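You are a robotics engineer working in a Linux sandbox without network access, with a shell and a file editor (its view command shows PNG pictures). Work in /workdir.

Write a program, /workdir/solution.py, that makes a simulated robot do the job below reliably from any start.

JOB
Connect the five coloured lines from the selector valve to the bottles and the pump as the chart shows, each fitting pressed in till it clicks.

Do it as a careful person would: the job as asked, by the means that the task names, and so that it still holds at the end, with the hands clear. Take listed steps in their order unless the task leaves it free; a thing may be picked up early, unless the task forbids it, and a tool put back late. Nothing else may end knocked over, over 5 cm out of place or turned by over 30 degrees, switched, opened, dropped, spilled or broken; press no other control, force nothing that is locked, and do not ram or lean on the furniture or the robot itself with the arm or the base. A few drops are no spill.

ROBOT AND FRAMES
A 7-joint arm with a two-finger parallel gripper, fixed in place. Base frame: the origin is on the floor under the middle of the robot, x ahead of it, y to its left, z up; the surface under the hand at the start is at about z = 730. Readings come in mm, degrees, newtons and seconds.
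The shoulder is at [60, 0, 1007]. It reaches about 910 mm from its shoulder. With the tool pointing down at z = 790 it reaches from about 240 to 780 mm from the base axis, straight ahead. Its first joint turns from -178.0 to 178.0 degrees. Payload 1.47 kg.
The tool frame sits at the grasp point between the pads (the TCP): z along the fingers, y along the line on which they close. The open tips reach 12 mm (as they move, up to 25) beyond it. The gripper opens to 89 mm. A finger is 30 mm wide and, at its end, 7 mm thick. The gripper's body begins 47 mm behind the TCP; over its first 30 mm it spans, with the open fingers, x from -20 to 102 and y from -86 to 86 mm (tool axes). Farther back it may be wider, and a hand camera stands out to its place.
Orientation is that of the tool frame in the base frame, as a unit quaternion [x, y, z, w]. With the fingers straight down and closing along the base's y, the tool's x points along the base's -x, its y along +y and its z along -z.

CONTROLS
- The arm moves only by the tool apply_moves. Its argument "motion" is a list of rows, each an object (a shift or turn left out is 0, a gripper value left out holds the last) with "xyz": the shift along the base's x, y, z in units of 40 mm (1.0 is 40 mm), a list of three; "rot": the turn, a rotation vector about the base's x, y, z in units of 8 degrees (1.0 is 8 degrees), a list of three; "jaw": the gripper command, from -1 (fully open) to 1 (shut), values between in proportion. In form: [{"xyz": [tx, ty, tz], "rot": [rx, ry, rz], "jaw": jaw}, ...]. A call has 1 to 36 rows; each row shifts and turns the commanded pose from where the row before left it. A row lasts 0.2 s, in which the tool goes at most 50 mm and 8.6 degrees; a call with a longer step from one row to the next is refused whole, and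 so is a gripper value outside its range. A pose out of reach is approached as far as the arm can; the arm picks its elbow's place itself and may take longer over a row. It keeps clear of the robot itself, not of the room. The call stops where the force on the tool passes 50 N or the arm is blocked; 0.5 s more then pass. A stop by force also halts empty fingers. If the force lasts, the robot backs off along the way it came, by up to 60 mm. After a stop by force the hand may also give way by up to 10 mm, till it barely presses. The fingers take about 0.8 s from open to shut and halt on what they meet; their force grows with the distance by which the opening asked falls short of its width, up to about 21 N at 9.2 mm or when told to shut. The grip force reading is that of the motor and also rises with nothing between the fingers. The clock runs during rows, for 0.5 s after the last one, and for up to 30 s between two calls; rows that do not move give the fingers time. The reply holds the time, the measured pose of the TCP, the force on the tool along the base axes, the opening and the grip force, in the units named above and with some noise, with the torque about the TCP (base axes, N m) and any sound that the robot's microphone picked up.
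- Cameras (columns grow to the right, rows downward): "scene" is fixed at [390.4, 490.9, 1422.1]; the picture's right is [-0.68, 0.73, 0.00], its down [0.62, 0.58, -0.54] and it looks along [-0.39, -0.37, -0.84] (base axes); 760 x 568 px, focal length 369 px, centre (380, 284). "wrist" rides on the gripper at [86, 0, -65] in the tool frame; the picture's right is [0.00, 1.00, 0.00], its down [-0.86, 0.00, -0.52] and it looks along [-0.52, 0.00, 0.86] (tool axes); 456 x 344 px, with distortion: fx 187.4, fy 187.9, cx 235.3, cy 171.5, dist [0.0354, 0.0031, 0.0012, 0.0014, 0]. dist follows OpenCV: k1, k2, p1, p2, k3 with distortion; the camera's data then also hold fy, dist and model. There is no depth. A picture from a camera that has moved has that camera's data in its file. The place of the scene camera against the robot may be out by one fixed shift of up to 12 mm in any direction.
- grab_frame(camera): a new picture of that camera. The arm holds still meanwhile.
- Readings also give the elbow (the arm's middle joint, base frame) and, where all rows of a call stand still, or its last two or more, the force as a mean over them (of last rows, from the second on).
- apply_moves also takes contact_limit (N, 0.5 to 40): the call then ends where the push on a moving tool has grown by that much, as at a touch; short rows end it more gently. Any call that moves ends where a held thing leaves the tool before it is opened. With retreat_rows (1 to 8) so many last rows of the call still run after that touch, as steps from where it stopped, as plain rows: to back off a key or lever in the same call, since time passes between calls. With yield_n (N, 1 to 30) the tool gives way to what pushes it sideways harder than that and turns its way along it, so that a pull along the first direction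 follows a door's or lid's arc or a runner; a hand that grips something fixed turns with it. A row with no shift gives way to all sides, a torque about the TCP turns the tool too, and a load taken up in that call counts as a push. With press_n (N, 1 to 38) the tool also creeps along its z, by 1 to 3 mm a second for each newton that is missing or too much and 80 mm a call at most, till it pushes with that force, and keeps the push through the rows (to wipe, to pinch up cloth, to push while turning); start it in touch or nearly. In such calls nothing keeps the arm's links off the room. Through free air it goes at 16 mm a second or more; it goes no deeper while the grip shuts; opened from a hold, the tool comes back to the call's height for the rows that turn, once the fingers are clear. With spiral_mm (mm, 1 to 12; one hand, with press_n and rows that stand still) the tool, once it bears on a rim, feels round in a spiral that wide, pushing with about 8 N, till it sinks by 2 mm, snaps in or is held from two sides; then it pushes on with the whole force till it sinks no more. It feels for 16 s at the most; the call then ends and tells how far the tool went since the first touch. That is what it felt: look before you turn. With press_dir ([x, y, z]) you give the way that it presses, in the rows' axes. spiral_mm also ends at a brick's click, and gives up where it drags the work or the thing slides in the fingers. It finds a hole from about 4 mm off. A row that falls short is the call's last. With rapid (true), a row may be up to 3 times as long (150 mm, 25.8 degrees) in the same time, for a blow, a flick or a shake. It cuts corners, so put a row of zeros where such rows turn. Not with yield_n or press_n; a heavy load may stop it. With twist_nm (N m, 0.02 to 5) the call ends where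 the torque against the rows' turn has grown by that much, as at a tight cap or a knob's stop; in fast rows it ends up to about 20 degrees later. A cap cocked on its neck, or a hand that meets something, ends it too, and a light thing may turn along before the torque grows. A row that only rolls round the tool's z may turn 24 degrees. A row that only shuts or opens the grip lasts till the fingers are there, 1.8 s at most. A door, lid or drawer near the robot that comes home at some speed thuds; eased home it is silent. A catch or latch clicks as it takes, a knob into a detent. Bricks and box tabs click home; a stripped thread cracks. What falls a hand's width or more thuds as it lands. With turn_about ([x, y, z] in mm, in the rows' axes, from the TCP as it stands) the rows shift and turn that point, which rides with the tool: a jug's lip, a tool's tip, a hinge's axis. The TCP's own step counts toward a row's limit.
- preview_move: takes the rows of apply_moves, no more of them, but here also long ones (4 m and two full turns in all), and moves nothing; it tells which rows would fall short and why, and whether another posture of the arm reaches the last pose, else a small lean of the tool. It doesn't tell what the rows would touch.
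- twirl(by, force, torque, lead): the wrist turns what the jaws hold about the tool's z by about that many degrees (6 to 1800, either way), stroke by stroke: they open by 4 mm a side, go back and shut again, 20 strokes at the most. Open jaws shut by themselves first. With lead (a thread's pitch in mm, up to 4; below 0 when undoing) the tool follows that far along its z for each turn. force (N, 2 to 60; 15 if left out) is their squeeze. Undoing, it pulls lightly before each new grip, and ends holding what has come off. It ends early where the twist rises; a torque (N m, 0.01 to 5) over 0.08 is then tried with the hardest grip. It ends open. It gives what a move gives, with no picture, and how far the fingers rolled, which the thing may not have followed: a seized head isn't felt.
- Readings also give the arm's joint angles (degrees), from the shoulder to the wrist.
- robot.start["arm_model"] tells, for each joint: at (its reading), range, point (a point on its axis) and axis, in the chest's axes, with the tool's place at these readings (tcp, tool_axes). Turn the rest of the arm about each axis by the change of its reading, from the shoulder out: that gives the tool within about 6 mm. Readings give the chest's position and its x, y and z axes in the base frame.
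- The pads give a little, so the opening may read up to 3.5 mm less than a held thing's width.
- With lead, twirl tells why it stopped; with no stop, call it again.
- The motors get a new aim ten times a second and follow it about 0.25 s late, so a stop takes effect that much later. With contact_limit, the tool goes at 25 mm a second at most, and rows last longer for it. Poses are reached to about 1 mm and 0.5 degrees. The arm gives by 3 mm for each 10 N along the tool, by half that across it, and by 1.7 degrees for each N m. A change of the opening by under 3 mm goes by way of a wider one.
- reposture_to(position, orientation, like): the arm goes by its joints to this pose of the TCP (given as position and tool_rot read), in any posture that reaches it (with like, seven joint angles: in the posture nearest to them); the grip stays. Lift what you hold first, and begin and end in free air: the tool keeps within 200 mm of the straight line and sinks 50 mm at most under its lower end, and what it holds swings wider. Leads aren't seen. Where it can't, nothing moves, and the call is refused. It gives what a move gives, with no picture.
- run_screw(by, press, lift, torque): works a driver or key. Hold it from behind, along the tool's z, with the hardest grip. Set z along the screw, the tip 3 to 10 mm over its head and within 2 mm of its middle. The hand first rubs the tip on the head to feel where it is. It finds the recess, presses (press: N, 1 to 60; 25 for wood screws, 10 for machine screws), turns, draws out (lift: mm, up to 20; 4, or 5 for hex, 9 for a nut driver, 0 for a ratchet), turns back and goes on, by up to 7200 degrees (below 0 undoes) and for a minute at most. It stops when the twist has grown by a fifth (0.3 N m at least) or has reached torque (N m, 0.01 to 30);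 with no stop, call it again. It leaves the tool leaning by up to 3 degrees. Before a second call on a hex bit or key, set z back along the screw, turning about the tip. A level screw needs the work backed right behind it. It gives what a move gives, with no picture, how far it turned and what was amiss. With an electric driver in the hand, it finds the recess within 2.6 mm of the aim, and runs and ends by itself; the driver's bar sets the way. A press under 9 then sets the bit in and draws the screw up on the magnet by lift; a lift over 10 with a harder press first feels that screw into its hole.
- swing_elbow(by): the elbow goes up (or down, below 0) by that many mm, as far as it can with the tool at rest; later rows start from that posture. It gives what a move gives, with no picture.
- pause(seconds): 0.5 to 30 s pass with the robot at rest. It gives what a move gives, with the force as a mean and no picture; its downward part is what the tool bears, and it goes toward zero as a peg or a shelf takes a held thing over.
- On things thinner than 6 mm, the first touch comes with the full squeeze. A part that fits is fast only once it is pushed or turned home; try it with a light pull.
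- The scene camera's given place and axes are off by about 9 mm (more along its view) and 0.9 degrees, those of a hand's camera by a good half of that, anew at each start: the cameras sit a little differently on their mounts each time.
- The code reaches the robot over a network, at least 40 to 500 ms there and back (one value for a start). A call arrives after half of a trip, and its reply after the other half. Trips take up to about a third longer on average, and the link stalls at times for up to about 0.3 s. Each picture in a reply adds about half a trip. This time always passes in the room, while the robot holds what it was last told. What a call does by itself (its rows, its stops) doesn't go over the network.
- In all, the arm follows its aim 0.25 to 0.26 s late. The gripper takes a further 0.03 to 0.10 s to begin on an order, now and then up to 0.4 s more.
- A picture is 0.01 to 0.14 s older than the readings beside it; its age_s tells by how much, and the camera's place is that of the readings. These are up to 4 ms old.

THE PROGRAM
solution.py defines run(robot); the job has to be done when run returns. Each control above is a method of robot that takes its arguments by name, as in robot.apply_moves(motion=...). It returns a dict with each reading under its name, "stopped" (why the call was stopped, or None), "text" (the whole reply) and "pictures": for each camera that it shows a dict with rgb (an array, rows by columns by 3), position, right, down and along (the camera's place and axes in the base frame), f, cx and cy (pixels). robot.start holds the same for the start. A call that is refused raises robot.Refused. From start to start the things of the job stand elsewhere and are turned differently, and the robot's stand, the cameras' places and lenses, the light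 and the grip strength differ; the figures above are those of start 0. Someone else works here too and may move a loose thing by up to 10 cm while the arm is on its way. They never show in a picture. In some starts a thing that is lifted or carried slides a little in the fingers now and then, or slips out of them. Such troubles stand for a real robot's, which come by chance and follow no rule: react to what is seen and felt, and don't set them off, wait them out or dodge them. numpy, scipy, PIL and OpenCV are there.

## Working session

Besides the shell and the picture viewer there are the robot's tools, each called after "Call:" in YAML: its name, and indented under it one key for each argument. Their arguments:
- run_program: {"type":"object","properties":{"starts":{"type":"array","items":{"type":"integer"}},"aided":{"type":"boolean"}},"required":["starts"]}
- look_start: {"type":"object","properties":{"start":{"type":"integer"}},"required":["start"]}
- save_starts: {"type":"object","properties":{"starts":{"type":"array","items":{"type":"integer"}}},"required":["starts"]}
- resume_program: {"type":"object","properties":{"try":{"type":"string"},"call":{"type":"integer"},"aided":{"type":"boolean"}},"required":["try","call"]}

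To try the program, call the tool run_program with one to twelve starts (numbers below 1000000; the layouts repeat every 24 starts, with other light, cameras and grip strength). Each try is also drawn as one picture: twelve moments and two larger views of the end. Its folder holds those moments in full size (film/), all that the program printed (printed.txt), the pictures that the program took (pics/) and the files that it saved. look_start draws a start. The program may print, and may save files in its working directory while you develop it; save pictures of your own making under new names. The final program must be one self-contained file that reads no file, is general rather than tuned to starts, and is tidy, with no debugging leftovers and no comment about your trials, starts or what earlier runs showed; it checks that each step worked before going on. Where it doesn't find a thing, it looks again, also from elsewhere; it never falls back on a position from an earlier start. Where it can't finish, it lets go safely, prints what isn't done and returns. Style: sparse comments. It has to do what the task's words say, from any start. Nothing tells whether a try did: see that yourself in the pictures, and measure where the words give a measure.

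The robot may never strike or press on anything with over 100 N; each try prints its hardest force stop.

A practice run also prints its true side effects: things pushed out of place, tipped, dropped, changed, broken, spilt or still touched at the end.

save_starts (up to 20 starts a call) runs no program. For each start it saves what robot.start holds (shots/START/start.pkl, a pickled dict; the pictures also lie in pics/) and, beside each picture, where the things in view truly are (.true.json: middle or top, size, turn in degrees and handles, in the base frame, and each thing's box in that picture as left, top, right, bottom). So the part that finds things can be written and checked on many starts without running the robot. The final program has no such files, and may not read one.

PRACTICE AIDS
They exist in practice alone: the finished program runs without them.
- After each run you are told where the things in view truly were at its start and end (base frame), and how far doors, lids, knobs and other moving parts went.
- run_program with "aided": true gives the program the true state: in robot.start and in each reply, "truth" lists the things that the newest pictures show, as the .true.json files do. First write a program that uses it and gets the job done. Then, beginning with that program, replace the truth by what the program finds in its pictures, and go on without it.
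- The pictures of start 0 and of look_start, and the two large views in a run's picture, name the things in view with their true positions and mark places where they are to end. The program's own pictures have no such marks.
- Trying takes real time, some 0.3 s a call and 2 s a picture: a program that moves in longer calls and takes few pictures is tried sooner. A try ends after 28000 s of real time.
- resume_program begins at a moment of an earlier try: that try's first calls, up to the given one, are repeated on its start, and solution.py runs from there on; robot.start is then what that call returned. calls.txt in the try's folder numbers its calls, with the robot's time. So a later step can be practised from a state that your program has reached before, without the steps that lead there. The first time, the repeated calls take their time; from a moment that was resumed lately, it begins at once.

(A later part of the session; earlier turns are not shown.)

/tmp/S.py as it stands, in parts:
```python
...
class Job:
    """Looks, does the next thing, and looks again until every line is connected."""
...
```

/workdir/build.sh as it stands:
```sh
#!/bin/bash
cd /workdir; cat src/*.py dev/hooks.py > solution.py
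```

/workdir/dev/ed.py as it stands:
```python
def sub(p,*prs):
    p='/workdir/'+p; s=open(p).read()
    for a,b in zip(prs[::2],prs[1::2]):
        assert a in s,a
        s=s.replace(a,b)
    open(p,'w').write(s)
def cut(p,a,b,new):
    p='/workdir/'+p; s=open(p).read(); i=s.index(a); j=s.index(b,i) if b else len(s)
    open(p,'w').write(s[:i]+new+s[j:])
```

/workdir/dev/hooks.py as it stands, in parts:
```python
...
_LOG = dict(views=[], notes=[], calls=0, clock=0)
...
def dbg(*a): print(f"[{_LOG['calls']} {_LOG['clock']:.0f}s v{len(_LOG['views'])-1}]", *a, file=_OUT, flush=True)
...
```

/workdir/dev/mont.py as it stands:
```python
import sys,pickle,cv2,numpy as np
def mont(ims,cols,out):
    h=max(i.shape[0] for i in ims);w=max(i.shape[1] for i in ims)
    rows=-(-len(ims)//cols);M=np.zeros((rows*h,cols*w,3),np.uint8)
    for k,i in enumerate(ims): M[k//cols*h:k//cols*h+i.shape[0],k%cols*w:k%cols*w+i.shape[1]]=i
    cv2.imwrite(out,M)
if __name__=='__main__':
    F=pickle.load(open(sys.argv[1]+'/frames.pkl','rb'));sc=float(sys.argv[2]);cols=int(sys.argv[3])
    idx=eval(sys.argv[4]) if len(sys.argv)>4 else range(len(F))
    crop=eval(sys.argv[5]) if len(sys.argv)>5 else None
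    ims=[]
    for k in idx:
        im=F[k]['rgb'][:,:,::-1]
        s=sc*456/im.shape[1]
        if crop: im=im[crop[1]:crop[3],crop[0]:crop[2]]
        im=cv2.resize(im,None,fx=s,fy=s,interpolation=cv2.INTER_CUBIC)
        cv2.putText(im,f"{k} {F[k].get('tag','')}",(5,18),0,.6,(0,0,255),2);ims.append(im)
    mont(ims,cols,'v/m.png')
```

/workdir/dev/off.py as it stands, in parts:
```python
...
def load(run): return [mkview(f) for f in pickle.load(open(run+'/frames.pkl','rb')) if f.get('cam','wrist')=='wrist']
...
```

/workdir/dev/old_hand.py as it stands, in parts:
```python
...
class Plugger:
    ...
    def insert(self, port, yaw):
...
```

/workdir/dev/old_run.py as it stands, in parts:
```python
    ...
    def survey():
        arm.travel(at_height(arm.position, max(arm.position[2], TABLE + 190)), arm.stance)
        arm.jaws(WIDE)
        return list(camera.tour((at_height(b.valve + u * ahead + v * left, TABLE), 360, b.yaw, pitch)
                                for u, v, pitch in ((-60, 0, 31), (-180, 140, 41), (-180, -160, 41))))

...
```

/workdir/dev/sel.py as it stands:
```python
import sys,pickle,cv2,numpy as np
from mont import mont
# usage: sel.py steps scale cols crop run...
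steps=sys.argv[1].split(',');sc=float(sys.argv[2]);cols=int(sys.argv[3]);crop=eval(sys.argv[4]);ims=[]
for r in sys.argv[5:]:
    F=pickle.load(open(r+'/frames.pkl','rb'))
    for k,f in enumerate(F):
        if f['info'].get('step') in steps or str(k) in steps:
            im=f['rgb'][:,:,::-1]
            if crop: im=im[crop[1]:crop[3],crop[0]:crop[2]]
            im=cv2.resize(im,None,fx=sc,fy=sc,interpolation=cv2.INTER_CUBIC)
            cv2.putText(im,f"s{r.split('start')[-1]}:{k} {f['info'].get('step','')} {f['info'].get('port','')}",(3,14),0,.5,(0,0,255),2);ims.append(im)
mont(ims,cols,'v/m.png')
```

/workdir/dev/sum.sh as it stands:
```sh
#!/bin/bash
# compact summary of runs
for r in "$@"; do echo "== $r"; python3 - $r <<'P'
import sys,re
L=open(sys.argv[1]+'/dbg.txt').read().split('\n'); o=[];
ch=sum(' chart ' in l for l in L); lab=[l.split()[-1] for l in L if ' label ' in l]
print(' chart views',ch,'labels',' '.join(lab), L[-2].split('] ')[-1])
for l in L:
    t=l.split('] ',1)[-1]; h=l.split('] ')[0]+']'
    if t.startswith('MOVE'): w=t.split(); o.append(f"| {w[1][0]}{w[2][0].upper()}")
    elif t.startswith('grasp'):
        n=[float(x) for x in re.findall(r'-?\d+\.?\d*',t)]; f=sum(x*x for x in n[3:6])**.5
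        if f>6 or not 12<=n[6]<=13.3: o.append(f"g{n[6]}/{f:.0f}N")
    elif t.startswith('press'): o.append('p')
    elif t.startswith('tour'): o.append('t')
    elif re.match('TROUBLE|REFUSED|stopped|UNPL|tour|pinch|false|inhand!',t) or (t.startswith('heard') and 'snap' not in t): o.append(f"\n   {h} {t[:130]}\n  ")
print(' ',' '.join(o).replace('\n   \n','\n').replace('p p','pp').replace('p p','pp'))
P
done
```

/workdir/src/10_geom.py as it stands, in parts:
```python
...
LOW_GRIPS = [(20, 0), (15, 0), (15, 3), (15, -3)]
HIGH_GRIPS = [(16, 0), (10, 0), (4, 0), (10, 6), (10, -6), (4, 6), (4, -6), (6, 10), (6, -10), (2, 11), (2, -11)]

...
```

View /workdir/v/m.png

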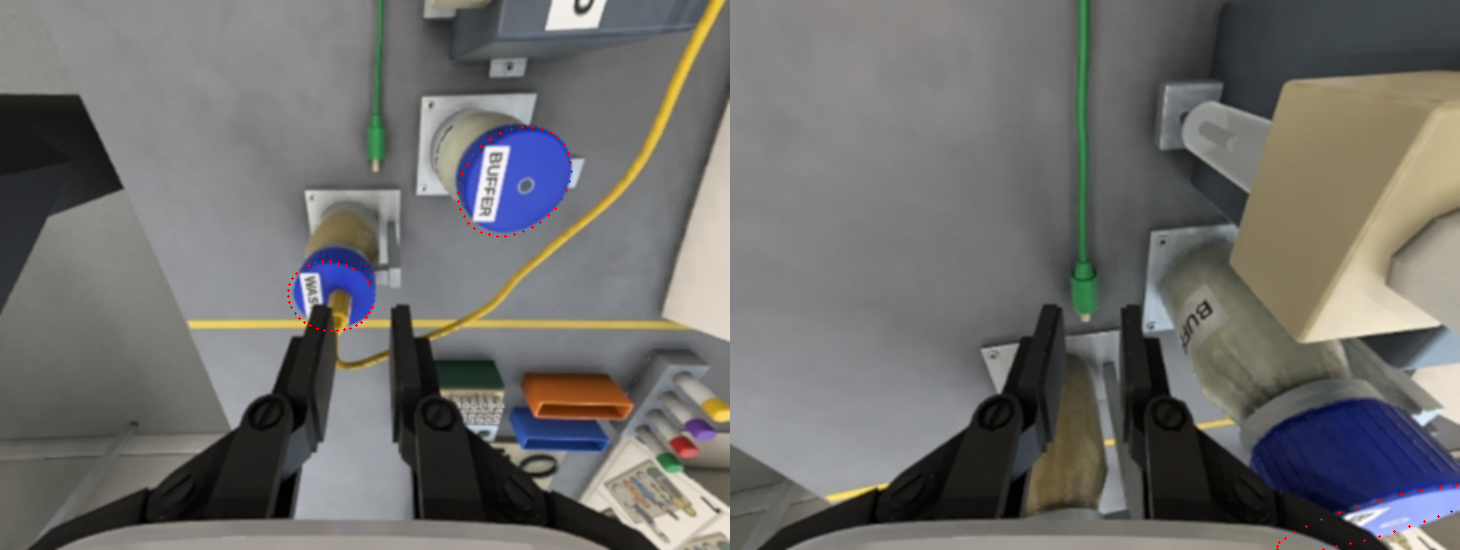

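```bash
cd /workdir && python3 - <<'P'
import sys; sys.path.insert(0,'dev')
from ed import *
sub('src/10_geom.py','(6, 10), (6, -10), (2, 11), (2, -11)]','(6, 10), (6, -10), (12, 10), (12, -10)]')
open('dev/hooks.py','a').write('''if 5100 <= _N < 5200:
    # the green line's ends count as missed twice, so that it has to be brought out
    _step = Job.step
    def _sp(self, lines):
        if 'green' in lines and not _LOG.get('forced'):
            _LOG['forced'] = 1; self.misses += [f.centre for f in self.planner.survey.fittings['green']] * 2
        _step(self, lines)
    Job.step = _sp
''')
P
./build.sh; python3 -c "print([(n,n%24) for n in (4038,4039,4063,4042,5119,5118,4016,4017)])"
```

```text
[(4038, 6), (4039, 7), (4063, 7), (4042, 10), (5119, 7), (5118, 6), (4016, 8), (4017, 9)]
```

Call:
run_program:
  starts: [4038,4039,4063,4042,5119,5118,4016,4017]

```text
start 4038: the program ran to its end; ended at 1799 s after 1367 calls; force stops 0; side effects: none; picture: runs/045_start4038/film.png
truly, at the start (base frame, mm): red line middle [-6.0, 476.0, 732.0]; red fitting middle [-154.0, 610.0, 736.0], turned 48.0 degrees; red fitting middle [143.0, 342.0, 736.0], turned 48.0 degrees; white line middle [79.0, 451.0, 732.0]; white fitting middle [-62.0, 592.0, 736.0], turned 45.0 degrees; white fitting middle [221.0, 311.0, 736.0], turned 45.0 degrees; yellow line middle [77.0, 513.0, 732.0]; yellow fitting middle [-59.0, 659.0, 736.0], turned 43.0 degrees; yellow fitting middle [214.0, 367.0, 736.0], turned 43.0 degrees; blue line middle [101.0, 551.0, 732.0]; blue fitting middle [-40.0, 692.0, 736.0], turned 45.0 degrees; blue fitting middle [243.0, 409.0, 736.0], turned 45.0 degrees; green line middle [138.0, 590.0, 732.0]; green fitting middle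 [-3.0, 731.0, 736.0], turned 45.0 degrees; green fitting middle [279.0, 448.0, 736.0], turned 45.0 degrees; tip rack middle [534.0, 315.0, 757.0], turned -45.0 degrees
truly, at the end (base frame, mm): red line middle [195.0, 686.0, 852.0]; red fitting middle [119.0, 720.0, 850.0], turned 69.0 degrees; red fitting middle [184.0, 667.0, 800.0], turned -113.0 degrees; white line middle [282.0, 624.0, 898.0]; white fitting middle [229.0, 660.0, 800.0], turned 54.0 degrees; white fitting middle [251.0, 524.0, 840.0], turned -133.0 degrees; yellow line middle [323.0, 506.0, 857.0]; yellow fitting middle [235.0, 616.0, 800.0], turned 50.0 degrees; yellow fitting middle [318.0, 374.0, 850.0], turned -161.0 degrees; blue line middle [71.0, 772.0, 799.0]; blue fitting middle [-34.0, 837.0, 736.0], turned -148.0 degrees; blue fitting middle [59.0, 780.0, 850.0], turned -111.0 degrees; green line middle [270.0, 541.0, 861.0]; green fitting middle [196.0, 595.0, 800.0], turned 16.0 degrees; green fitting middle [337.0, 489.0, 850.0], turned -117.0 degrees; manifold cover middle [-60.0, 937.0, 739.0], turned -45.0 degrees
blue line: there is no room to get hold of it
blue line: there is no room to get hold of it
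blue line: there is no room to get hold of it
blue line: there is no room to get hold of it
blue line: there is no room to get hold of it
blue line: there is no room to get hold of it
blue line: there is no room to get hold of it
blue line: there is no room to get hold of it
blue line: there is no room to get hold of it
blue line: there is no room to get hold of it
Not connected: the blue line(s).

start 4039: the program ran to its end; ended at 1818 s after 1221 calls; force stops 0; side effects: none; picture: runs/045_start4039/film.png
truly, at the start (base frame, mm): red line middle [115.0, 421.0, 732.0]; red fitting middle [-20.0, 568.0, 736.0], turned 43.0 degrees; red fitting middle [251.0, 274.0, 736.0], turned 43.0 degrees; white line middle [120.0, 483.0, 732.0]; white fitting middle [-21.0, 625.0, 736.0], turned 45.0 degrees; white fitting middle [262.0, 342.0, 736.0], turned 45.0 degrees; yellow line middle [146.0, 525.0, 732.0]; yellow fitting middle [3.0, 666.0, 736.0], turned 45.0 degrees; yellow fitting middle [288.0, 384.0, 736.0], turned 45.0 degrees; blue line middle [172.0, 551.0, 732.0]; blue fitting middle [30.0, 692.0, 736.0], turned 45.0 degrees; blue fitting middle [313.0, 409.0, 736.0], turned 45.0 degrees; green line middle [214.0, 584.0, 732.0]; green fitting middle [76.0, 729.0, 736.0], turned 44.0 degrees; green fitting middle [353.0, 440.0, 736.0], turned 44.0 degrees
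truly, at the end (base frame, mm): red line middle [264.0, 681.0, 909.0]; red fitting middle [190.0, 720.0, 850.0], turned 68.0 degrees; red fitting middle [255.0, 667.0, 800.0], turned 157.0 degrees; white line middle [365.0, 621.0, 878.0]; white fitting middle [299.0, 660.0, 800.0], turned 24.0 degrees; white fitting middle [322.0, 524.0, 840.0], turned -134.0 degrees; yellow line middle [385.0, 510.0, 880.0]; yellow fitting middle [306.0, 615.0, 800.0], turned 54.0 degrees; yellow fitting middle [388.0, 374.0, 850.0], turned -162.0 degrees; blue line middle [178.0, 730.0, 829.0]; blue fitting middle [235.0, 627.0, 800.0], turned 149.0 degrees; blue fitting middle [130.0, 781.0, 850.0], turned -113.0 degrees; green line middle [347.0, 528.0, 814.0]; green fitting middle [266.0, 595.0, 800.0], turned -31.0 degrees; green fitting middle [408.0, 489.0, 850.0], turned -113.0 degrees; line chart middle [550.0, 717.0, 863.0], turned -31.0 degrees
red line: the fingers missed the line
All five lines are connected.

start 4063: the program ran to its end; ended at 1640 s after 1054 calls; force stops 0; side effects: none; picture: runs/045_start4063/film.png
truly, at the start (base frame, mm): red line middle [115.0, 421.0, 732.0]; red fitting middle [-20.0, 568.0, 736.0], turned 43.0 degrees; red fitting middle [251.0, 274.0, 736.0], turned 43.0 degrees; white line middle [120.0, 483.0, 732.0]; white fitting middle [-21.0, 625.0, 736.0], turned 45.0 degrees; white fitting middle [262.0, 342.0, 736.0], turned 45.0 degrees; yellow line middle [146.0, 525.0, 732.0]; yellow fitting middle [3.0, 666.0, 736.0], turned 45.0 degrees; yellow fitting middle [288.0, 384.0, 736.0], turned 45.0 degrees; blue line middle [172.0, 551.0, 732.0]; blue fitting middle [30.0, 692.0, 736.0],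 turned 45.0 degrees; blue fitting middle [313.0, 409.0, 736.0], turned 45.0 degrees; green line middle [214.0, 584.0, 732.0]; green fitting middle [76.0, 729.0, 736.0], turned 44.0 degrees; green fitting middle [353.0, 440.0, 736.0], turned 44.0 degrees
truly, at the end (base frame, mm): red line middle [265.0, 686.0, 854.0]; red fitting middle [190.0, 720.0, 850.0], turned 67.0 degrees; red fitting middle [255.0, 667.0, 800.0], turned -112.0 degrees; white line middle [350.0, 625.0, 899.0]; white fitting middle [299.0, 660.0, 800.0], turned 53.0 degrees; white fitting middle [322.0, 524.0, 840.0], turned -134.0 degrees; yellow line middle [393.0, 508.0, 861.0]; yellow fitting middle [306.0, 615.0, 800.0], turned 53.0 degrees; yellow fitting middle [388.0, 374.0, 850.0], turned -162.0 degrees; blue line middle [178.0, 728.0, 828.0]; blue fitting middle [235.0, 627.0, 800.0], turned 152.0 degrees; blue fitting middle [130.0, 781.0, 850.0], turned -113.0 degrees; green line middle [341.0, 542.0, 861.0]; green fitting middle [266.0, 595.0, 800.0], turned 11.0 degrees; green fitting middle [408.0, 489.0, 850.0], turned -111.0 degrees; line chart middle [550.0, 717.0, 863.0], turned -31.0 degrees
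All five lines are connected.

start 4042: the program ran to its end; ended at 1463 s after 1094 calls; force stops 0; side effects: none; picture: runs/045_start4042/film.png
truly, at the start (base frame, mm): red line middle [298.0, 352.0, 732.0]; red fitting middle [159.0, 495.0, 736.0], turned 44.0 degrees; red fitting middle [437.0, 208.0, 736.0], turned 44.0 degrees; white line middle [246.0, 433.0, 732.0]; white fitting middle [112.0, 581.0, 736.0], turned 42.0 degrees; white fitting middle [380.0, 284.0, 736.0], turned 42.0 degrees; yellow line middle [279.0, 462.0, 732.0]; yellow fitting middle [137.0, 604.0, 736.0], turned 45.0 degrees; yellow fitting middle [420.0, 321.0, 736.0], turned 45.0 degrees; blue line middle [313.0, 480.0, 732.0]; blue fitting middle [172.0, 622.0, 736.0], turned 45.0 degrees; blue fitting middle [455.0, 339.0, 736.0], turned 45.0 degrees; green line middle [350.0, 520.0, 732.0]; green fitting middle [212.0, 665.0, 736.0], turned 44.0 degrees; green fitting middle [488.0, 375.0, 736.0], turned 44.0 degrees
truly, at the end (base frame, mm): red line middle [427.0, 606.0, 882.0]; red fitting middle [332.0, 650.0, 850.0], turned 67.0 degrees; red fitting middle [396.0, 596.0, 800.0], turned -164.0 degrees; white line middle [504.0, 550.0, 883.0]; white fitting middle [441.0, 589.0, 800.0], turned 53.0 degrees; white fitting middle [463.0, 453.0, 840.0], turned -147.0 degrees; yellow line middle [470.0, 409.0, 829.0]; yellow fitting middle [447.0, 545.0, 800.0], turned 47.0 degrees; yellow fitting middle [530.0, 303.0, 850.0], turned -84.0 degrees; blue line middle [322.0, 649.0, 822.0]; blue fitting middle [271.0, 710.0, 850.0], turned 68.0 degrees; blue fitting middle [376.0, 556.0, 800.0], turned -89.0 degrees; green line middle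 [498.0, 472.0, 857.0]; green fitting middle [549.0, 418.0, 850.0], turned 68.0 degrees; green fitting middle [408.0, 525.0, 800.0], turned -178.0 degrees; manifold cover middle [152.0, 866.0, 739.0], turned -45.0 degrees
All five lines are connected.

start 5119: the program ran to its end; ended at 1618 s after 1090 calls; force stops 0; side effects: none; picture: runs/045_start5119/film.png
truly, at the start (base frame, mm): red line middle [115.0, 421.0, 732.0]; red fitting middle [-20.0, 568.0, 736.0], turned 43.0 degrees; red fitting middle [251.0, 274.0, 736.0], turned 43.0 degrees; white line middle [120.0, 483.0, 732.0]; white fitting middle [-21.0, 625.0, 736.0], turned 45.0 degrees; white fitting middle [262.0, 342.0, 736.0], turned 45.0 degrees; yellow line middle [146.0, 525.0, 732.0]; yellow fitting middle [3.0, 666.0, 736.0], turned 45.0 degrees; yellow fitting middle [288.0, 384.0, 736.0], turned 45.0 degrees; blue line middle [172.0, 551.0, 732.0]; blue fitting middle [30.0, 692.0, 736.0], turned 45.0 degrees; blue fitting middle [313.0, 409.0, 736.0], turned 45.0 degrees; green line middle [214.0, 584.0, 732.0]; green fitting middle [76.0, 729.0, 736.0], turned 44.0 degrees; green fitting middle [353.0, 440.0, 736.0], turned 44.0 degrees; tip rack middle [605.0, 315.0, 757.0], turned -45.0 degrees
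truly, at the end (base frame, mm): red line middle [266.0, 685.0, 848.0]; red fitting middle [190.0, 720.0, 850.0], turned 68.0 degrees; red fitting middle [255.0, 667.0, 800.0], turned -113.0 degrees; white line middle [352.0, 624.0, 899.0]; white fitting middle [300.0, 660.0, 800.0], turned 53.0 degrees; white fitting middle [322.0, 524.0, 840.0], turned -135.0 degrees; yellow line middle [393.0, 506.0, 859.0]; yellow fitting middle [306.0, 616.0, 800.0], turned 54.0 degrees; yellow fitting middle [388.0, 374.0, 850.0], turned -162.0 degrees; blue line middle [177.0, 716.0, 814.0]; blue fitting middle [235.0, 627.0, 800.0], turned -164.0 degrees; blue fitting middle [130.0, 780.0, 850.0], turned -113.0 degrees; green line middle [342.0, 531.0, 831.0]; green fitting middle [408.0, 489.0, 850.0], turned 60.0 degrees; green fitting middle [266.0, 596.0, 801.0], turned 149.0 degrees; line chart middle [550.0, 717.0, 863.0], turned -31.0 degrees
All five lines are connected.

start 5118: the program ran to its end; ended at 1546 s after 1179 calls; force stops 0; side effects: none; picture: runs/045_start5118/film.png
truly, at the start (base frame, mm): red line middle [-6.0, 476.0, 732.0]; red fitting middle [-154.0, 610.0, 736.0], turned 48.0 degrees; red fitting middle [143.0, 342.0, 736.0], turned 48.0 degrees; white line middle [79.0, 451.0, 732.0]; white fitting middle [-62.0, 592.0, 736.0], turned 45.0 degrees; white fitting middle [221.0, 311.0, 736.0], turned 45.0 degrees; yellow line middle [77.0, 513.0, 732.0]; yellow fitting middle [-59.0, 659.0, 736.0], turned 43.0 degrees; yellow fitting middle [214.0, 367.0, 736.0], turned 43.0 degrees; blue line middle [101.0, 551.0, 732.0]; blue fitting middle [-40.0, 692.0, 736.0], turned 45.0 degrees; blue fitting middle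 [243.0, 409.0, 736.0], turned 45.0 degrees; green line middle [138.0, 590.0, 732.0]; green fitting middle [-3.0, 731.0, 736.0], turned 45.0 degrees; green fitting middle [279.0, 448.0, 736.0], turned 45.0 degrees
truly, at the end (base frame, mm): red line middle [194.0, 686.0, 851.0]; red fitting middle [119.0, 720.0, 850.0], turned 67.0 degrees; red fitting middle [184.0, 667.0, 800.0], turned -112.0 degrees; white line middle [286.0, 621.0, 894.0]; white fitting middle [228.0, 660.0, 800.0], turned 54.0 degrees; white fitting middle [251.0, 524.0, 840.0], turned -134.0 degrees; yellow line middle [322.0, 506.0, 858.0]; yellow fitting middle [235.0, 616.0, 800.0], turned 53.0 degrees; yellow fitting middle [317.0, 374.0, 850.0], turned -161.0 degrees; blue line middle [85.0, 728.0, 830.0]; blue fitting middle [164.0, 627.0, 800.0], turned -68.0 degrees; blue fitting middle [59.0, 780.0, 850.0], turned -112.0 degrees; green line middle [276.0, 528.0, 814.0]; green fitting middle [337.0, 488.0, 850.0], turned 61.0 degrees; green fitting middle [196.0, 595.0, 800.0], turned 151.0 degrees; line chart middle [495.0, 734.0, 863.0], turned -48.0 degrees
blue line: the arm has no way there
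blue line: the arm has no way there
All five lines are connected.

start 4016: the program ran to its end; ended at 1375 s after 1012 calls; force stops 0; side effects: none; picture: runs/045_start4016/film.png
truly, at the start (base frame, mm): red line middle [97.0, 458.0, 732.0]; red fitting middle [-46.0, 598.0, 736.0], turned 46.0 degrees; red fitting middle [241.0, 319.0, 736.0], turned 46.0 degrees; white line middle [168.0, 467.0, 732.0]; white fitting middle [27.0, 607.0, 736.0], turned 46.0 degrees; white fitting middle [319.0, 337.0, 736.0], turned 45.0 degrees; yellow line middle [127.0, 531.0, 733.0]; yellow fitting middle [-12.0, 673.0, 736.0], turned 45.0 degrees; yellow fitting middle [223.0, 363.0, 736.0], turned 11.0 degrees; blue line middle [172.0, 551.0, 732.0]; blue fitting middle [30.0, 692.0, 736.0], turned 45.0 degrees; blue fitting middle [313.0, 409.0, 736.0], turned 45.0 degrees; green line middle [189.0, 585.0, 732.0]; green fitting middle [48.0, 727.0, 736.0], turned 45.0 degrees; green fitting middle [331.0, 444.0, 736.0], turned 45.0 degrees
truly, at the end (base frame, mm): red line middle [281.0, 706.0, 866.0]; red fitting middle [190.0, 720.0, 850.0], turned 68.0 degrees; red fitting middle [255.0, 667.0, 800.0], turned -113.0 degrees; white line middle [367.0, 619.0, 884.0]; white fitting middle [300.0, 660.0, 800.0], turned 54.0 degrees; white fitting middle [322.0, 524.0, 840.0], turned -134.0 degrees; yellow line middle [389.0, 508.0, 872.0]; yellow fitting middle [306.0, 616.0, 800.0], turned 50.0 degrees; yellow fitting middle [388.0, 374.0, 850.0], turned -162.0 degrees; blue line middle [159.0, 733.0, 832.0]; blue fitting middle [235.0, 627.0, 800.0], turned -120.0 degrees; blue fitting middle [130.0, 781.0, 850.0], turned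 -113.0 degrees; green line middle [348.0, 528.0, 814.0]; green fitting middle [408.0, 488.0, 850.0], turned 50.0 degrees; green fitting middle [266.0, 595.0, 800.0], turned 151.0 degrees; line chart middle [521.0, 722.0, 863.0], turned -40.0 degrees
All five lines are connected.

start 4017: the program ran to its end; ended at 1356 s after 1011 calls; force stops 0; side effects: none; picture: runs/045_start4017/film.png
truly, at the start (base frame, mm): red line middle [129.0, 424.0, 732.0]; red fitting middle [-14.0, 564.0, 736.0], turned 46.0 degrees; red fitting middle [272.0, 284.0, 736.0], turned 46.0 degrees; white line middle [155.0, 463.0, 732.0]; white fitting middle [13.0, 605.0, 736.0], turned 45.0 degrees; white fitting middle [296.0, 322.0, 736.0], turned 45.0 degrees; yellow line middle [173.0, 498.0, 732.0]; yellow fitting middle [31.0, 639.0, 736.0], turned 45.0 degrees; yellow fitting middle [314.0, 356.0, 736.0], turned 45.0 degrees; blue line middle [204.0, 516.0, 732.0]; blue fitting middle [61.0, 656.0, 736.0], turned 46.0 degrees; blue fitting middle [347.0, 377.0, 736.0], turned 46.0 degrees; green line middle [233.0, 551.0, 732.0]; green fitting middle [88.0, 689.0, 736.0], turned 46.0 degrees; green fitting middle [378.0, 414.0, 736.0], turned 46.0 degrees
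truly, at the end (base frame, mm): red line middle [301.0, 648.0, 853.0]; red fitting middle [225.0, 685.0, 850.0], turned 68.0 degrees; red fitting middle [290.0, 631.0, 800.0], turned -119.0 degrees; white line middle [393.0, 586.0, 893.0]; white fitting middle [334.0, 624.0, 800.0], turned 54.0 degrees; white fitting middle [357.0, 489.0, 840.0], turned -140.0 degrees; yellow line middle [429.0, 472.0, 860.0]; yellow fitting middle [341.0, 580.0, 800.0], turned 55.0 degrees; yellow fitting middle [424.0, 339.0, 850.0], turned -168.0 degrees; blue line middle [212.0, 698.0, 832.0]; blue fitting middle [270.0, 591.0, 800.0], turned -170.0 degrees; blue fitting middle [165.0, 745.0, 850.0], turned -111.0 degrees; green line middle [376.0, 502.0, 857.0]; green fitting middle [301.0, 560.0, 800.0], turned 2.0 degrees; green fitting middle [443.0, 453.0, 850.0], turned -117.0 degrees; manifold cover middle [46.0, 902.0, 739.0], turned -45.0 degrees
All five lines are connected.
```

```bash
cd /workdir; dev/sum.sh runs/045_*
```

```text
== runs/045_start4016
 chart views 1 labels 0.93 0.9 0.99 0.96 0.94 real time 1267 cpu 109 MB 374
  | yB p | y4 g12.4/8N p | wP p | w3 pp | rB p | r2 p 
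   [624 851s v54] TROUBLE hooked [-5.38 -5.29  2.66] [-0.6  0.6  2.7]
   | bB p 
   [718 985s v61] TROUBLE hooked [-5.5  -5.4   2.15] [-0.4 -1.   3.3]
   | b1 p | gB p | g5 p t
== runs/045_start4017
 chart views 1 labels 0.9 0.89 0.94 0.95 0.95 real time 1178 cpu 110 MB 396
  | yB p | y4 p | wP p | w3 p | rB p | r2 p | bB p | b1 p | gB p | g5 p
== runs/045_start4038
 chart views 1 labels 0.93 0.9 0.97 0.96 0.94 real time 1549 cpu 221 MB 415
  | yB p | y4 g12.7/7N p | wP p | w3 p | rB p | r2 p | bB p 
   [732 987s v61] TROUBLE hooked [-5.41 -5.49  2.14] [-0.3 -1.1  2.4]
   t 
   [776 1034s v70] TROUBLE there is no room to get hold of it
   t 
   [820 1092s v79] TROUBLE there is no room to get hold of it
   t 
   [864 1149s v88] TROUBLE there is no room to get hold of it
   t 
   [908 1204s v97] TROUBLE there is no room to get hold of it
   t 
   [952 1260s v106] TROUBLE there is no room to get hold of it
   t 
   [996 1315s v115] TROUBLE there is no room to get hold of it
   t 
   [1040 1371s v124] TROUBLE there is no room to get hold of it
   t 
   [1084 1426s v133] TROUBLE there is no room to get hold of it
   t 
   [1128 1481s v142] TROUBLE there is no room to get hold of it
   t 
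   [1172 1537s v151] TROUBLE there is no room to get hold of it
   | gB p | g5 p
== runs/045_start4039
 chart views 1 labels 0.9 0.9 0.97 0.92 0.91 real time 1547 cpu 134 MB 393
  | wP p | w3 p | yB p | y4 p | rB p 
   [524 790s v47] TROUBLE hooked [-5.49 -5.38  2.22] [-1.7 -0.5  3.4]
   t t 
   [585 880s v56] pinch 32 66 [257.11 622.05 892.74] [100.17   0.     0.  ] 2.4 [-0.05  0.12 -0.15] True
   t 
   [652 970s v67] pinch 8 63 [268.75 487.3  758.65] [-36.49  20.     0.  ] 0.1 [-0.38  0.6   4.34] True
   [652 970s v67] TROUBLE the fingers missed the line
   t 
   [708 1049s v77] pinch 2 66 [290.54 462.86 758.65] [129.64  20.     0.  ] 12.3 [0.21 0.   0.17] True
   | r2 p 
   [804 1192s v85] TROUBLE press again bottle
   | bB p | b1 p | gB p | g5 p t
== runs/045_start4042
 chart views 1 labels 0.92 0.89 0.97 0.93 0.93 real time 1362 cpu 114 MB 403
  | yB p | y4 p | wP p | w3 p | rB p | r2 p | bB p | b1 p 
   [869 1179s v80] pinch 8 66 [239.37 636.61 755.2 ] [-73.56   0.     0.  ] 3.1 [-0.1   0.16  0.57] True
   | gB p | g5 p
== runs/045_start4063
 chart views 1 labels 0.88 0.84 0.97 0.95 0.92 real time 1341 cpu 106 MB 373
  | yB pp | y4 p | wP p | w3 p | rB p | r2 p | bB p | b1 p | gB p | g5 p t
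== runs/045_start5118
 chart views 1 labels 0.91 0.87 0.97 0.94 0.93 real time 1308 cpu 129 MB 390
  | yB p | y4 p | wP p | w3 p | rB p | r2 p | bB p | b1 
   [713 955s v65] TROUBLE the arm has no way there
   | b1 
   [735 985s v69] TROUBLE the arm has no way there
   t 
   [789 1049s v79] pinch 2 66 [-137.48  655.04  755.2 ] [40.43  0.    0.  ] 12.6 [-0.13 -0.23  2.31] True
   | b1 p t 
   [954 1258s v97] pinch 8 66 [ 23.7  704.01 755.2 ] [-72.31   0.     0.  ] 3.0 [ 0.14 -0.09  0.82] True
   | gB p | g5 p t
== runs/045_start5119
 chart views 1 labels 0.92 0.89 0.97 0.94 0.95 real time 1324 cpu 111 MB 382
  | yB p | y4 p | wP p | w3 p | rB p | r2 p | bB p | b1 p t 
   [862 1286s v78] pinch 8 66 [101.29 700.26 757.  ] [-48.46   0.     6.  ] 3.0 [ 0.03 -0.13 -0.16] True
   | gB p | g5 p 
   [1041 1545s v93] TROUBLE hooked [-5.98 -4.65  2.56] [-2.  -1.6  3.9]
   [1046 1554s v93] TROUBLE hooked [ 0.02  0.15 61.26] [ 0.  -0.1 -0.6]
   [1049 1561s v93] TROUBLE hooked [ 3.62 -4.55  9.76] [-1.7  1.9  1.1]
   [1051 1565s v93] TROUBLE hooked [-4.38  6.05 15.16] [ 1.  -2.2  1.5]
   t
```

```bash
cd /workdir && cat > dev/n.py <<'P'
import pickle,numpy as np,sys
for a in sys.argv[1:]:
    r,i,j=a.split(':'); print(r)
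    for n in pickle.load(open('/workdir/runs/'+r.replace('_','_start')+'/log.pkl','rb'))['notes']:
        if int(i)<=n[0]<=int(j): print('  ',n[0],n[1][:5],n[3],n[4],n[5],n[7])
P
python3 dev/n.py 045_4038:729:735 045_4039:521:527 045_4016:621:627 045_4016:715:720 045_5119:1038:1054 044_5000:919:925; sed -n '/MOVE blue bottle/,+14p' runs/045_start4038/dbg.txt | cut -c1-200;  sed -n '/MOVE blue bottle/,+14p' runs/045_start5118/dbg.txt | cut -c1-200; python3 dev/sel.py 61,62,63,68,69,70 1 3 0 runs/045_start4038
```

```text
045_4038
   729 apply [43.6, 764.5, 863.0] [0.27, 1.97, 2.85] 13.0 [0.1, -0.03, 0.03]
   730 apply [43.6, 764.5, 863.1] [0.45, 2.83, 1.84] 13.0 [0.07, -0.03, 0.0]
   731 apply [43.0, 762.9, 861.2] [-0.3, 1.98, 2.08] 22.5 [-0.01, -0.07, 0.09]
   732 apply [42.0, 759.1, 861.4] [-0.3, -1.1, 2.4] 22.8 [0.0, -0.05, -0.04]
   733 apply [44.1, 764.8, 861.1] [-1.82, -3.17, 5.74] 22.8 [-0.03, -0.1, -0.09]
   734 apply [51.4, 766.4, 945.7] [-0.44, -0.03, 0.09] 22.8 [-0.03, -0.01, -0.02]
   735 repos [16.9, 706.6, 961.2] [-0.6, -0.5, -0.9] 22.8 [0.01, -0.01, -0.03]
045_4039
   521 apply [173.5, 704.4, 862.4] [0.02, 0.14, 2.56] 12.4 [0.06, -0.05, 0.01]
   522 apply [173.4, 703.8, 861.4] [-0.32, -0.29, 2.81] 22.4 [-0.02, -0.07, 0.0]
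   523 apply [172.3, 703.0, 861.4] [-1.5, -1.0, 1.7] 22.4 [-0.05, -0.03, -0.01]
   524 apply [170.8, 702.4, 861.4] [-1.7, -0.5, 3.4] 22.4 [0.0, -0.05, 0.02]
   525 apply [174.1, 706.5, 861.4] [-3.47, -4.39, 7.74] 22.8 [-0.07, -0.08, -0.09]
   526 apply [177.1, 708.7, 887.7] [-0.8, 0.3, -1.4] 22.5 [0.01, 0.04, 0.03]
   527 apply [177.0, 708.5, 890.8] [0.1, -0.1, -1.9] 22.5 [0.0, 0.01, 0.0]
045_4016
   621 apply [238.9, 651.1, 814.0] [1.14, 2.4, 0.94] 12.5 [0.13, -0.09, 0.01]
   622 apply [238.9, 651.1, 814.1] [0.34, 0.57, 2.73] 12.5 [0.1, -0.04, 0.01]
   623 apply [239.6, 650.0, 812.5] [1.23, -0.24, 2.52] 22.3 [0.02, -0.06, -0.08]
   624 apply [237.6, 650.0, 812.6] [-0.6, 0.6, 2.7] 22.3 [0.02, -0.04, 0.01]
   625 apply [241.6, 655.3, 812.6] [-3.8, -4.59, 8.94] 22.8 [-0.11, -0.12, -0.14]
   626 apply [245.6, 654.9, 896.7] [-0.18, 0.05, 0.07] 22.6 [0.01, 0.01, 0.05]
   627 repos [245.6, 654.7, 919.7] [0.0, 0.9, 0.4] 22.6 [-0.02, -0.01, 0.0]
045_4016
   715 apply [114.3, 764.8, 863.3] [0.29, 3.46, 1.23] 12.4 [0.09, -0.04, 0.05]
   716 apply [114.2, 765.0, 863.4] [0.26, -0.42, 3.42] 12.4 [0.03, -0.11, 0.0]
   717 apply [114.1, 764.0, 861.3] [-0.36, -0.43, 2.83] 22.9 [0.05, -0.05, 0.0]
   718 apply [112.6, 761.7, 861.3] [-0.4, -1.0, 3.3] 22.4 [-0.01, -0.05, 0.01]
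   719 apply [116.1, 767.6, 861.2] [-2.27, -2.08, 4.58] 22.4 [0.03, -0.02, 0.0]
   720 apply [118.9, 767.9, 946.5] [0.16, 0.17, -0.19] 22.4 [-0.03, 0.03, 0.02]
045_5119
   1038 apply [248.3, 581.1, 815.0] [-0.98, 0.15, 5.36] 12.3 [0.1, -0.14, 0.02]
   1039 apply [248.3, 581.2, 815.1] [0.53, 0.9, 2.57] 12.3 [0.07, -0.07, 0.03]
   1040 apply [247.8, 580.6, 812.3] [-0.09, 1.03, 2.27] 22.8 [0.07, -0.03, 0.03]
   1041 apply [246.5, 579.5, 812.1] [-2.0, -1.6, 3.9] 22.8 [0.04, 0.04, 0.03]
   1042 apply [249.2, 583.4, 812.6] [-7.44, -5.98, 11.79] 22.8 [0.02, 0.01, 0.02]
   1043 apply [253.0, 582.4, 812.9] [0.8, -0.9, 0.5] 22.6 [0.01, -0.01, -0.01]
   1044 apply [253.2, 584.1, 836.8] [0.3, -0.1, -0.6] 22.6 [0.05, 0.0, 0.03]
   1045 apply [253.4, 584.1, 843.3] [-0.1, -1.1, 0.2] 22.6 [-0.02, -0.01, 0.0]
   1046 apply [252.5, 584.3, 870.8] [0.0, -0.1, -0.6] 22.6 [-0.02, 0.0, -0.01]
   1047 apply [251.9, 584.0, 812.5] [-2.3, -4.35, 7.17] 22.8 [-0.07, -0.08, -0.04]
   1048 apply [255.9, 579.8, 817.6] [-1.5, 1.3, 0.1] 22.8 [0.03, 0.03, 0.04]
   1049 apply [256.1, 579.6, 819.3] [-1.7, 1.9, 1.1] 22.8 [0.08, 0.07, 0.1]
   1050 apply [255.2, 582.3, 812.4] [-0.12, -2.93, 7.32] 22.6 [0.08, -0.07, -0.05]
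   1051 apply [248.1, 590.2, 824.7] [1.0, -2.2, 1.5] 22.9 [-0.05, -0.02, -0.02]
   1052 apply [249.6, 586.0, 812.4] [-1.42, 1.37, 4.78] 22.3 [-0.03, -0.07, -0.05]
   1053 apply [249.2, 584.0, 812.6] [-0.2, 0.7, 2.2] 22.3 [-0.01, 0.01, 0.02]
   1054 apply [212.4, 551.0, 881.7] [-0.13, 0.03, 0.06] 22.3 [-0.01, -0.03, 0.03]
044_5000
   919 apply [216.7, 612.7, 814.6] [1.17, 1.41, 3.44] 12.5 [0.12, -0.08, 0.01]
   920 apply [216.8, 612.8, 814.7] [0.15, 0.42, 2.87] 12.5 [0.08, -0.12, -0.01]
   921 apply [215.8, 612.7, 812.5] [0.03, 0.37, 2.19] 22.3 [0.04, -0.07, -0.01]
   922 apply [214.0, 609.8, 812.5] [0.7, 0.6, 2.5] 22.3 [0.0, -0.03, 0.02]
   923 apply [215.5, 613.2, 812.4] [-4.69, -5.12, 8.51] 22.9 [-0.14, -0.09, -0.1]
   924 apply [215.9, 613.6, 812.7] [-0.1, -0.1, 1.2] 22.2 [0.05, -0.02, 0.0]
   925 apply [219.4, 612.8, 899.5] [0.22, -0.15, -0.16] 22.2 [0.0, 0.02, 0.02]
[654 877s v57] MOVE blue bottle grip (16, 0) hi [-320, -60, 390] via [-110, 105, 220] front [-108, 205, 167] yaw 0
[667 900s v59] close 0.83 [ 0.37 -0.23 -0.66] 0
[667 900s v59] fresh 0.84 [ 0.17 -0.09 -0.32] 0 0
[669 904s v59] touch [ 0.38  0.02 -0.01] [-0.13  0.16 -0.1 ]
[670 906s v59] grasp [0.38 0.02 0.09] [-0.17 -0.03  0.02] 12.6
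[706 951s v61] heard snap
[706 951s v61] press -1.0/0.2 0.6/0.0 1.2/2.2 3.1/2.9 4.3/4.0 5.3/5.2 5.9/6.6 6.4/8.4 6.5/9.0 7.4/10.4 11.0/7.7 [-0.39 -0.66] 12.3
[714 962s v61] pull [ 1.23 -0.84 -4.16] 0.0
[722 973s v61] home [ 0.99 -0.66 10.86] -0.7
[732 987s v61] TROUBLE hooked [-5.41 -5.49  2.14] [-0.3 -1.1  2.4]
[747 1006s v64] seen {'blue': [([-24, 308, 9], 71, 17, 0.88)]}
[776 1034s v70] tour (array([-87.87, 753.58, 730.  ]), 420, np.float64(44.93627782901862), 25) the arm has no way there
[776 1034s v70] seen {'blue': [([-23, 310, 6], 76, 0, 0.78)]}
[776 1034s v70] TROUBLE there is no room to get hold of it
[791 1061s v73] seen {'blue': [([-23, 310, 6], 76, 0, 0.79)]}
[611 811s v57] MOVE blue bottle grip (16, 0) hi [-320, -60, 390] via [-110, 105, 220] front [-108, 205, 166] yaw 0
[624 833s v59] close 0.85 [ 0.33 -0.47 -0.11] 0
[624 833s v59] fresh 0.84 [ 0.12 -0.18 -0.02] 0 0
[626 838s v59] touch [-0.38 -0.22  0.39] [-0.05 -0.09 -0.06]
[627 839s v59] grasp [-0.38 -0.22  0.39] [-0.14  0.08 -0.18] 12.9
[663 887s v61] heard snap
[663 887s v61] press 0.1/-0.0 1.3/2.0 1.9/2.5 3.4/3.8 4.1/6.0 4.8/6.7 5.2/8.1 5.8/9.7 9.5/8.4 [ 0.01 -0.32] 12.6
[674 902s v61] pull [-0.13 -0.05 -2.93] 1.3
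[681 912s v61] home [-0.66 -0.1  11.42] -0.7
[705 944s v64] seen {'blue': [([-224, 255, 6], 175, 0, 0.85)]}
[705 944s v64] MOVE blue 1 grip (15, 3) hi [-196, 214, 77] via [-180, 175, 80] front [-143, 36, 115] yaw -7
[713 955s v65] TROUBLE the arm has no way there
[727 972s v68] seen {'blue': [([-224, 255, 6], 176, 0, 0.85)]}
[727 972s v68] MOVE blue 1 grip (15, 3) hi [-196, 214, 77] via [-180, 175, 80] front [-143, 36, 115] yaw -7
[735 985s v69] TROUBLE the arm has no way there
```

View /workdir/v/m.png

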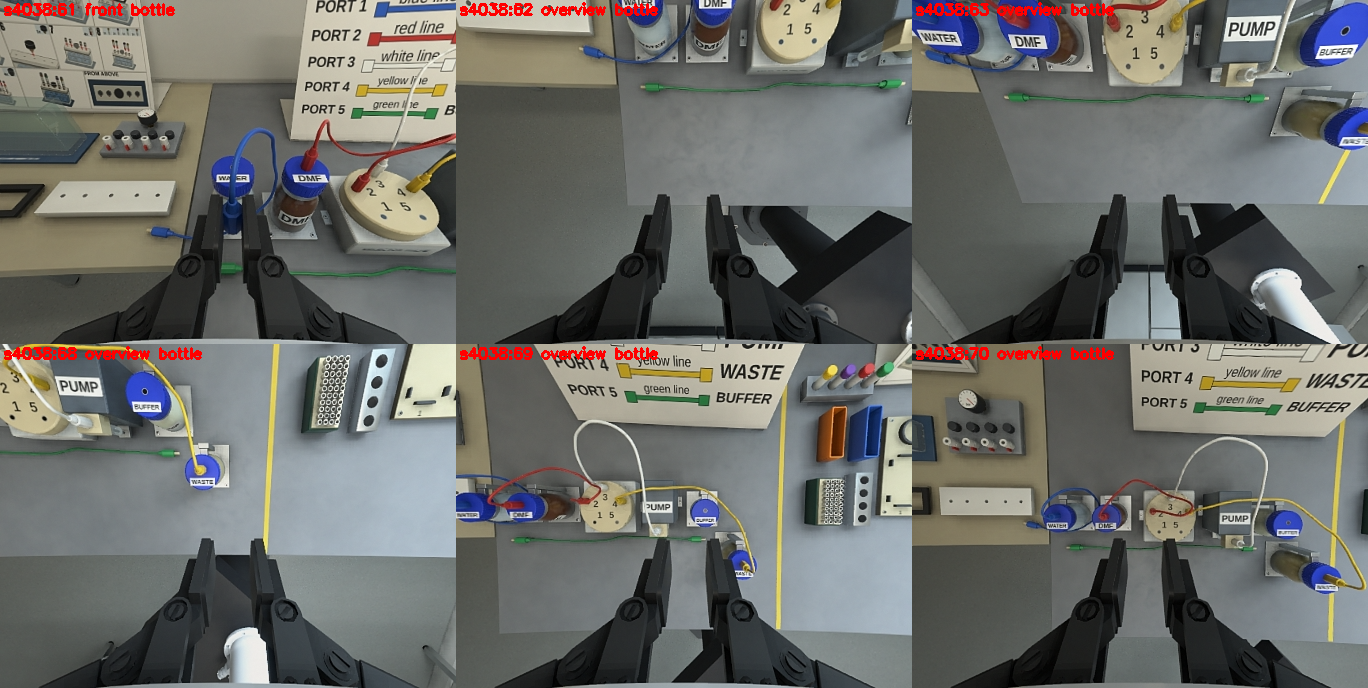

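```bash
cd /workdir && cat > dev/flips.py <<'P'
import sys,re,glob,ast,collections
rows=[]
for r in sys.argv[1:]:
    L=open(r+'/dbg.txt').read().split('\n'); done=set()
    for i,l in enumerate(L):
        m=re.search(r'MOVE (\w+) (\w+) grip (.*) hi (.*) via (.*) front',l)
        if m and m[1] not in done:
            done.add(m[1]); hi=eval(m[4])
            if hi[2]<300: continue
            nxt=next((x for x in L[i:] if '] seen' in x),'seen {}'); s=ast.literal_eval(nxt.split('seen ')[1]).get(m[1])
            costs=[c[1:] for c in eval(L[i-1].split('costs ')[1].split(' cover')[0]) if c[0]==m[1][0]] if 'costs' in L[i-1] else ''
            rows.append((m[1],int(r.split('start')[1])%24,m[2][0],hi[:2],m[5],s and (s[0][0][:2],s[0][1]),costs if m[1]!='green' else [c[0] for c in sorted(costs,key=lambda c:c[2])[:1]]))
for x in sorted(rows,key=lambda x:x[:2]): print(*x)
P
python3 dev/flips.py runs/029_* runs/030_* runs/033_* runs/044_* runs/045_*
```

```text
blue 0 b [-270, -60] [-180, 175, 220] ([-90, 216], 27) [(211, '1', 26), (211, 'bottle', -23), (-186, '1', 24), (-186, 'bottle', -24)]
blue 1 b [-270, -60] [-215, 175, 220] ([-151, -15], -124) [(211, '1', 21), (211, 'bottle', -25), (-185, '1', 36), (-185, 'bottle', -19)]
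blue 1 b [-270, -60] [-215, 175, 220] ([-184, 10], -142) [(212, '1', 33), (212, 'bottle', -26)]
blue 3 b [-320, -60] [-110, 140, 220] ([-217, 186], 171) [(212, '1', 19), (212, 'bottle', -25), (-185, '1', 9), (-185, 'bottle', -25)]
blue 5 b [-320, -60] [-145, 140, 220] ([-190, 32], -150) [(228, '1', 23), (228, 'bottle', -26)]
blue 6 b [-320, -60] [-110, 105, 220] ([-208, 84], -164) [(209, '1', 25), (209, 'bottle', -24), (-187, '1', 27), (-187, 'bottle', -25)]
blue 6 b [-320, -60] [-110, 105, 220] ([-24, 308], 71) [(209, '1', 25), (209, 'bottle', -24), (-188, '1', 26), (-188, 'bottle', -25)]
blue 6 b [-320, -60] [-110, 105, 220] ([-224, 255], 175) [(211, '1', 25), (211, 'bottle', -24), (-186, '1', 26), (-186, 'bottle', -25)]
blue 7 b [-320, -60] [-110, 105, 220] ([-205, 82], -164) [(211, '1', 18), (211, 'bottle', -25), (-186, '1', 14), (-186, 'bottle', -25)]
blue 7 b [-320, -60] [-110, 105, 220] ([-205, 91], -166) [(209, '1', 17), (209, 'bottle', -25), (-188, '1', 14), (-188, 'bottle', -25)]
blue 7 b [-320, -60] [-110, 140, 220] ([-206, 81], -163) [(212, '1', 18), (212, 'bottle', -25), (-185, '1', 14), (-185, 'bottle', -25)]
blue 7 b [-320, -60] [-110, 105, 220] ([-227, 147], -178) [(211, '1', 18), (211, 'bottle', -25), (-186, '1', 14), (-186, 'bottle', -25)]
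blue 8 b [-320, -60] [-110, 105, 220] ([-218, 119], -170) [(211, '1', 18), (211, 'bottle', -23), (-186, '1', 15), (-186, 'bottle', -24)]
blue 8 b [-270, -60] [-180, 175, 220] ([-99, 186], 113) [(210, '1', 18), (210, 'bottle', -24), (-186, '1', 15), (-186, 'bottle', -24)]
blue 8 b [-270, -60] [-180, 175, 220] ([-189, 15], -142) [(211, '1', 18), (211, 'bottle', -23), (-187, '1', 16), (-187, 'bottle', -24)]
blue 8 b [-270, -60] [-180, 175, 220] ([-163, 97], -131) [(208, '1', 18), (208, 'bottle', -23), (-188, '1', 15), (-188, 'bottle', -23)]
blue 9 b [-320, -60] [-110, 105, 220] ([-206, 84], -165) [(214, '1', 24), (214, 'bottle', -25), (-183, '1', 27), (-183, 'bottle', -25)]
blue 9 b [-320, -60] [-110, 105, 220] ([-189, 86], -158) [(215, '1', 24), (215, 'bottle', -25), (-182, '1', 27), (-182, 'bottle', -25)]
blue 14 b [-270, -60] [-180, 175, 220] ([-174, 35], -130) [(219, '1', 30), (219, 'bottle', -24), (-177, '1', 31), (-177, 'bottle', -24)]
blue 16 b [-270, -60] [-215, 175, 220] ([-186, 31], -149) [(209, '1', 21), (209, 'bottle', -25), (-188, '1', 22), (-188, 'bottle', -25)]
blue 17 b [-270, -60] [-215, 175, 220] ([-181, 13], -141) [(212, '1', 20), (212, 'bottle', -25), (-185, '1', 21), (-185, 'bottle', -18)]
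blue 18 b [-320, -60] [-110, 105, 220] ([-213, 99], -167) [(210, '1', 17), (210, 'bottle', -24), (-186, '1', 13), (-186, 'bottle', -25)]
blue 22 b [-270, -60] [-180, 175, 220] ([-85, 185], -117) [(212, '1', 30), (212, 'bottle', -24), (-186, '1', 33), (-186, 'bottle', -24)]
blue 22 b [-270, -60] [-180, 175, 220] ([-103, 138], -95) [(210, '1', 29), (210, 'bottle', -23), (-187, '1', 33), (-187, 'bottle', -24)]
blue 22 b [-320, -60] [-110, 105, 220] ([-228, 165], 177) [(212, '1', 29), (212, 'bottle', -24), (-185, '1', 31), (-185, 'bottle', -25)]
green 0 b [-320, 0] [-145, -140, 220] ([-166, 2], 133) [242]
green 1 b [-320, 0] [-145, -175, 220] ([-266, -165], -164) [231]
green 1 b [-270, 60] [-145, -140, 220] ([-178, 37], 126) [231]
green 2 b [-320, 0] [-110, -70, 220] ([-162, 53], 121) [-189]
green 3 b [-320, 0] [-180, -175, 220] ([-164, 50], 123) [-175]
green 3 b [-320, 0] [-180, -210, 220] ([-195, -74], 154) [-175]
green 4 b [-320, 60] [-145, -175, 150] ([-227, -134], -179) [-167]
green 5 b [-270, 60] [-145, -140, 220] ([-131, -5], 168) [219]
green 6 b [-320, 0] [-180, -175, 220] ([-235, -150], -176) [-184]
green 6 b [-320, 0] [-180, -175, 220] ([-209, 3], 142) [-185]
green 6 b [-320, 0] [-145, -210, 220] ([-227, -143], -173) [171]
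green 7 b [-320, 0] [-180, -175, 220] ([-72, 205], 89) [-192]
green 7 b [-320, 0] [-180, -175, 220] ([-236, -160], -170) [-192]
green 7 b [-320, 0] [-180, -175, 220] ([-209, 6], 144) [-192]
green 7 b [-320, 0] [-145, -210, 220] ([-209, -36], 152) [153]
green 8 b [-320, 0] [-110, -175, 220] ([-205, -23], 147) [223]
green 8 b [-320, 0] [-145, -140, 220] ([-152, 55], 118) [-174]
green 8 b [-320, 0] [-110, -175, 220] ([-187, 28], 131) [224]
green 8 b [-320, 0] [-145, -140, 220] ([-227, -129], -177) [223]
green 9 b [-320, 0] [-145, -175, 220] ([-186, 25], 129) [-178]
green 9 b [-320, 0] [-110, -140, 220] ([-194, 17], 135) [-178]
green 10 b [-270, 60] [-215, -210, 220] ([-128, -35], 103) [178]
green 10 b [-320, 60] [-180, -140, 220] ([-207, -38], 145) [181]
green 10 b [-270, 60] [-250, -210, 220] ([-208, -1], 142) [174]
green 14 b [-270, 0] [-215, -210, 220] ([-183, -57], 149) [209]
green 16 b [-320, 0] [-215, -175, 220] ([-272, -161], -178) [220]
green 17 b [-320, 0] [-145, -140, 220] ([-213, -27], 144) [234]
green 18 b [-320, 0] [-180, -175, 220] ([-177, 27], 127) [224]
green 19 b [-320, 60] [-250, -175, 220] ([-183, 26], 129) [-187]
green 19 b [-320, 60] [-215, -210, 220] ([-130, 38], 116) [-189]
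green 20 b [-320, 0] [-145, -175, 220] ([-276, -153], -173) [217]
green 20 b [-320, 0] [-180, -175, 220] ([-178, 28], 126) [-180]
green 21 b [-320, 0] [-180, -175, 220] ([-208, -37], 146) [225]
green 22 b [-320, 0] [-145, -175, 220] ([-203, 4], 138) [-173]
green 22 b [-320, 0] [-145, -140, 220] ([-264, -130], 176) [-184]
green 22 b [-320, 0] [-145, -140, 220] ([-200, -36], 148) [-183]
green 23 b [-320, 0] [-110, -175, 220] ([-167, 39], 123) [-176]
green 23 b [-320, 0] [-145, -140, 220] ([-195, 15], 135) [-179]
white 3 p [-320, 120] [-110, 0, 220] [] [(124, '3', 20), (124, 'pump', -9), (-261, 'pump', -14)]
white 3 p [-320, 120] [-110, 0, 220] ([-174, 118], 89) [(120, '3', 19), (120, 'pump', -9), (-266, 'pump', -25)]
white 10 p [-320, 180] [-110, 0, 220] ([-195, 79], 142) [(228, '3', 6), (228, 'pump', -19), (-171, '3', 8), (-171, 'pump', -34)]
yellow 19 b [-270, 0] [-180, -210, 220] ([-191, -28], 129) [(213, '4', 0), (213, 'bottle', -27)]
yellow 19 b [-270, 60] [-180, -175, 220] ([-152, -63], 128) [(211, '4', 0), (211, 'bottle', -27)]
```

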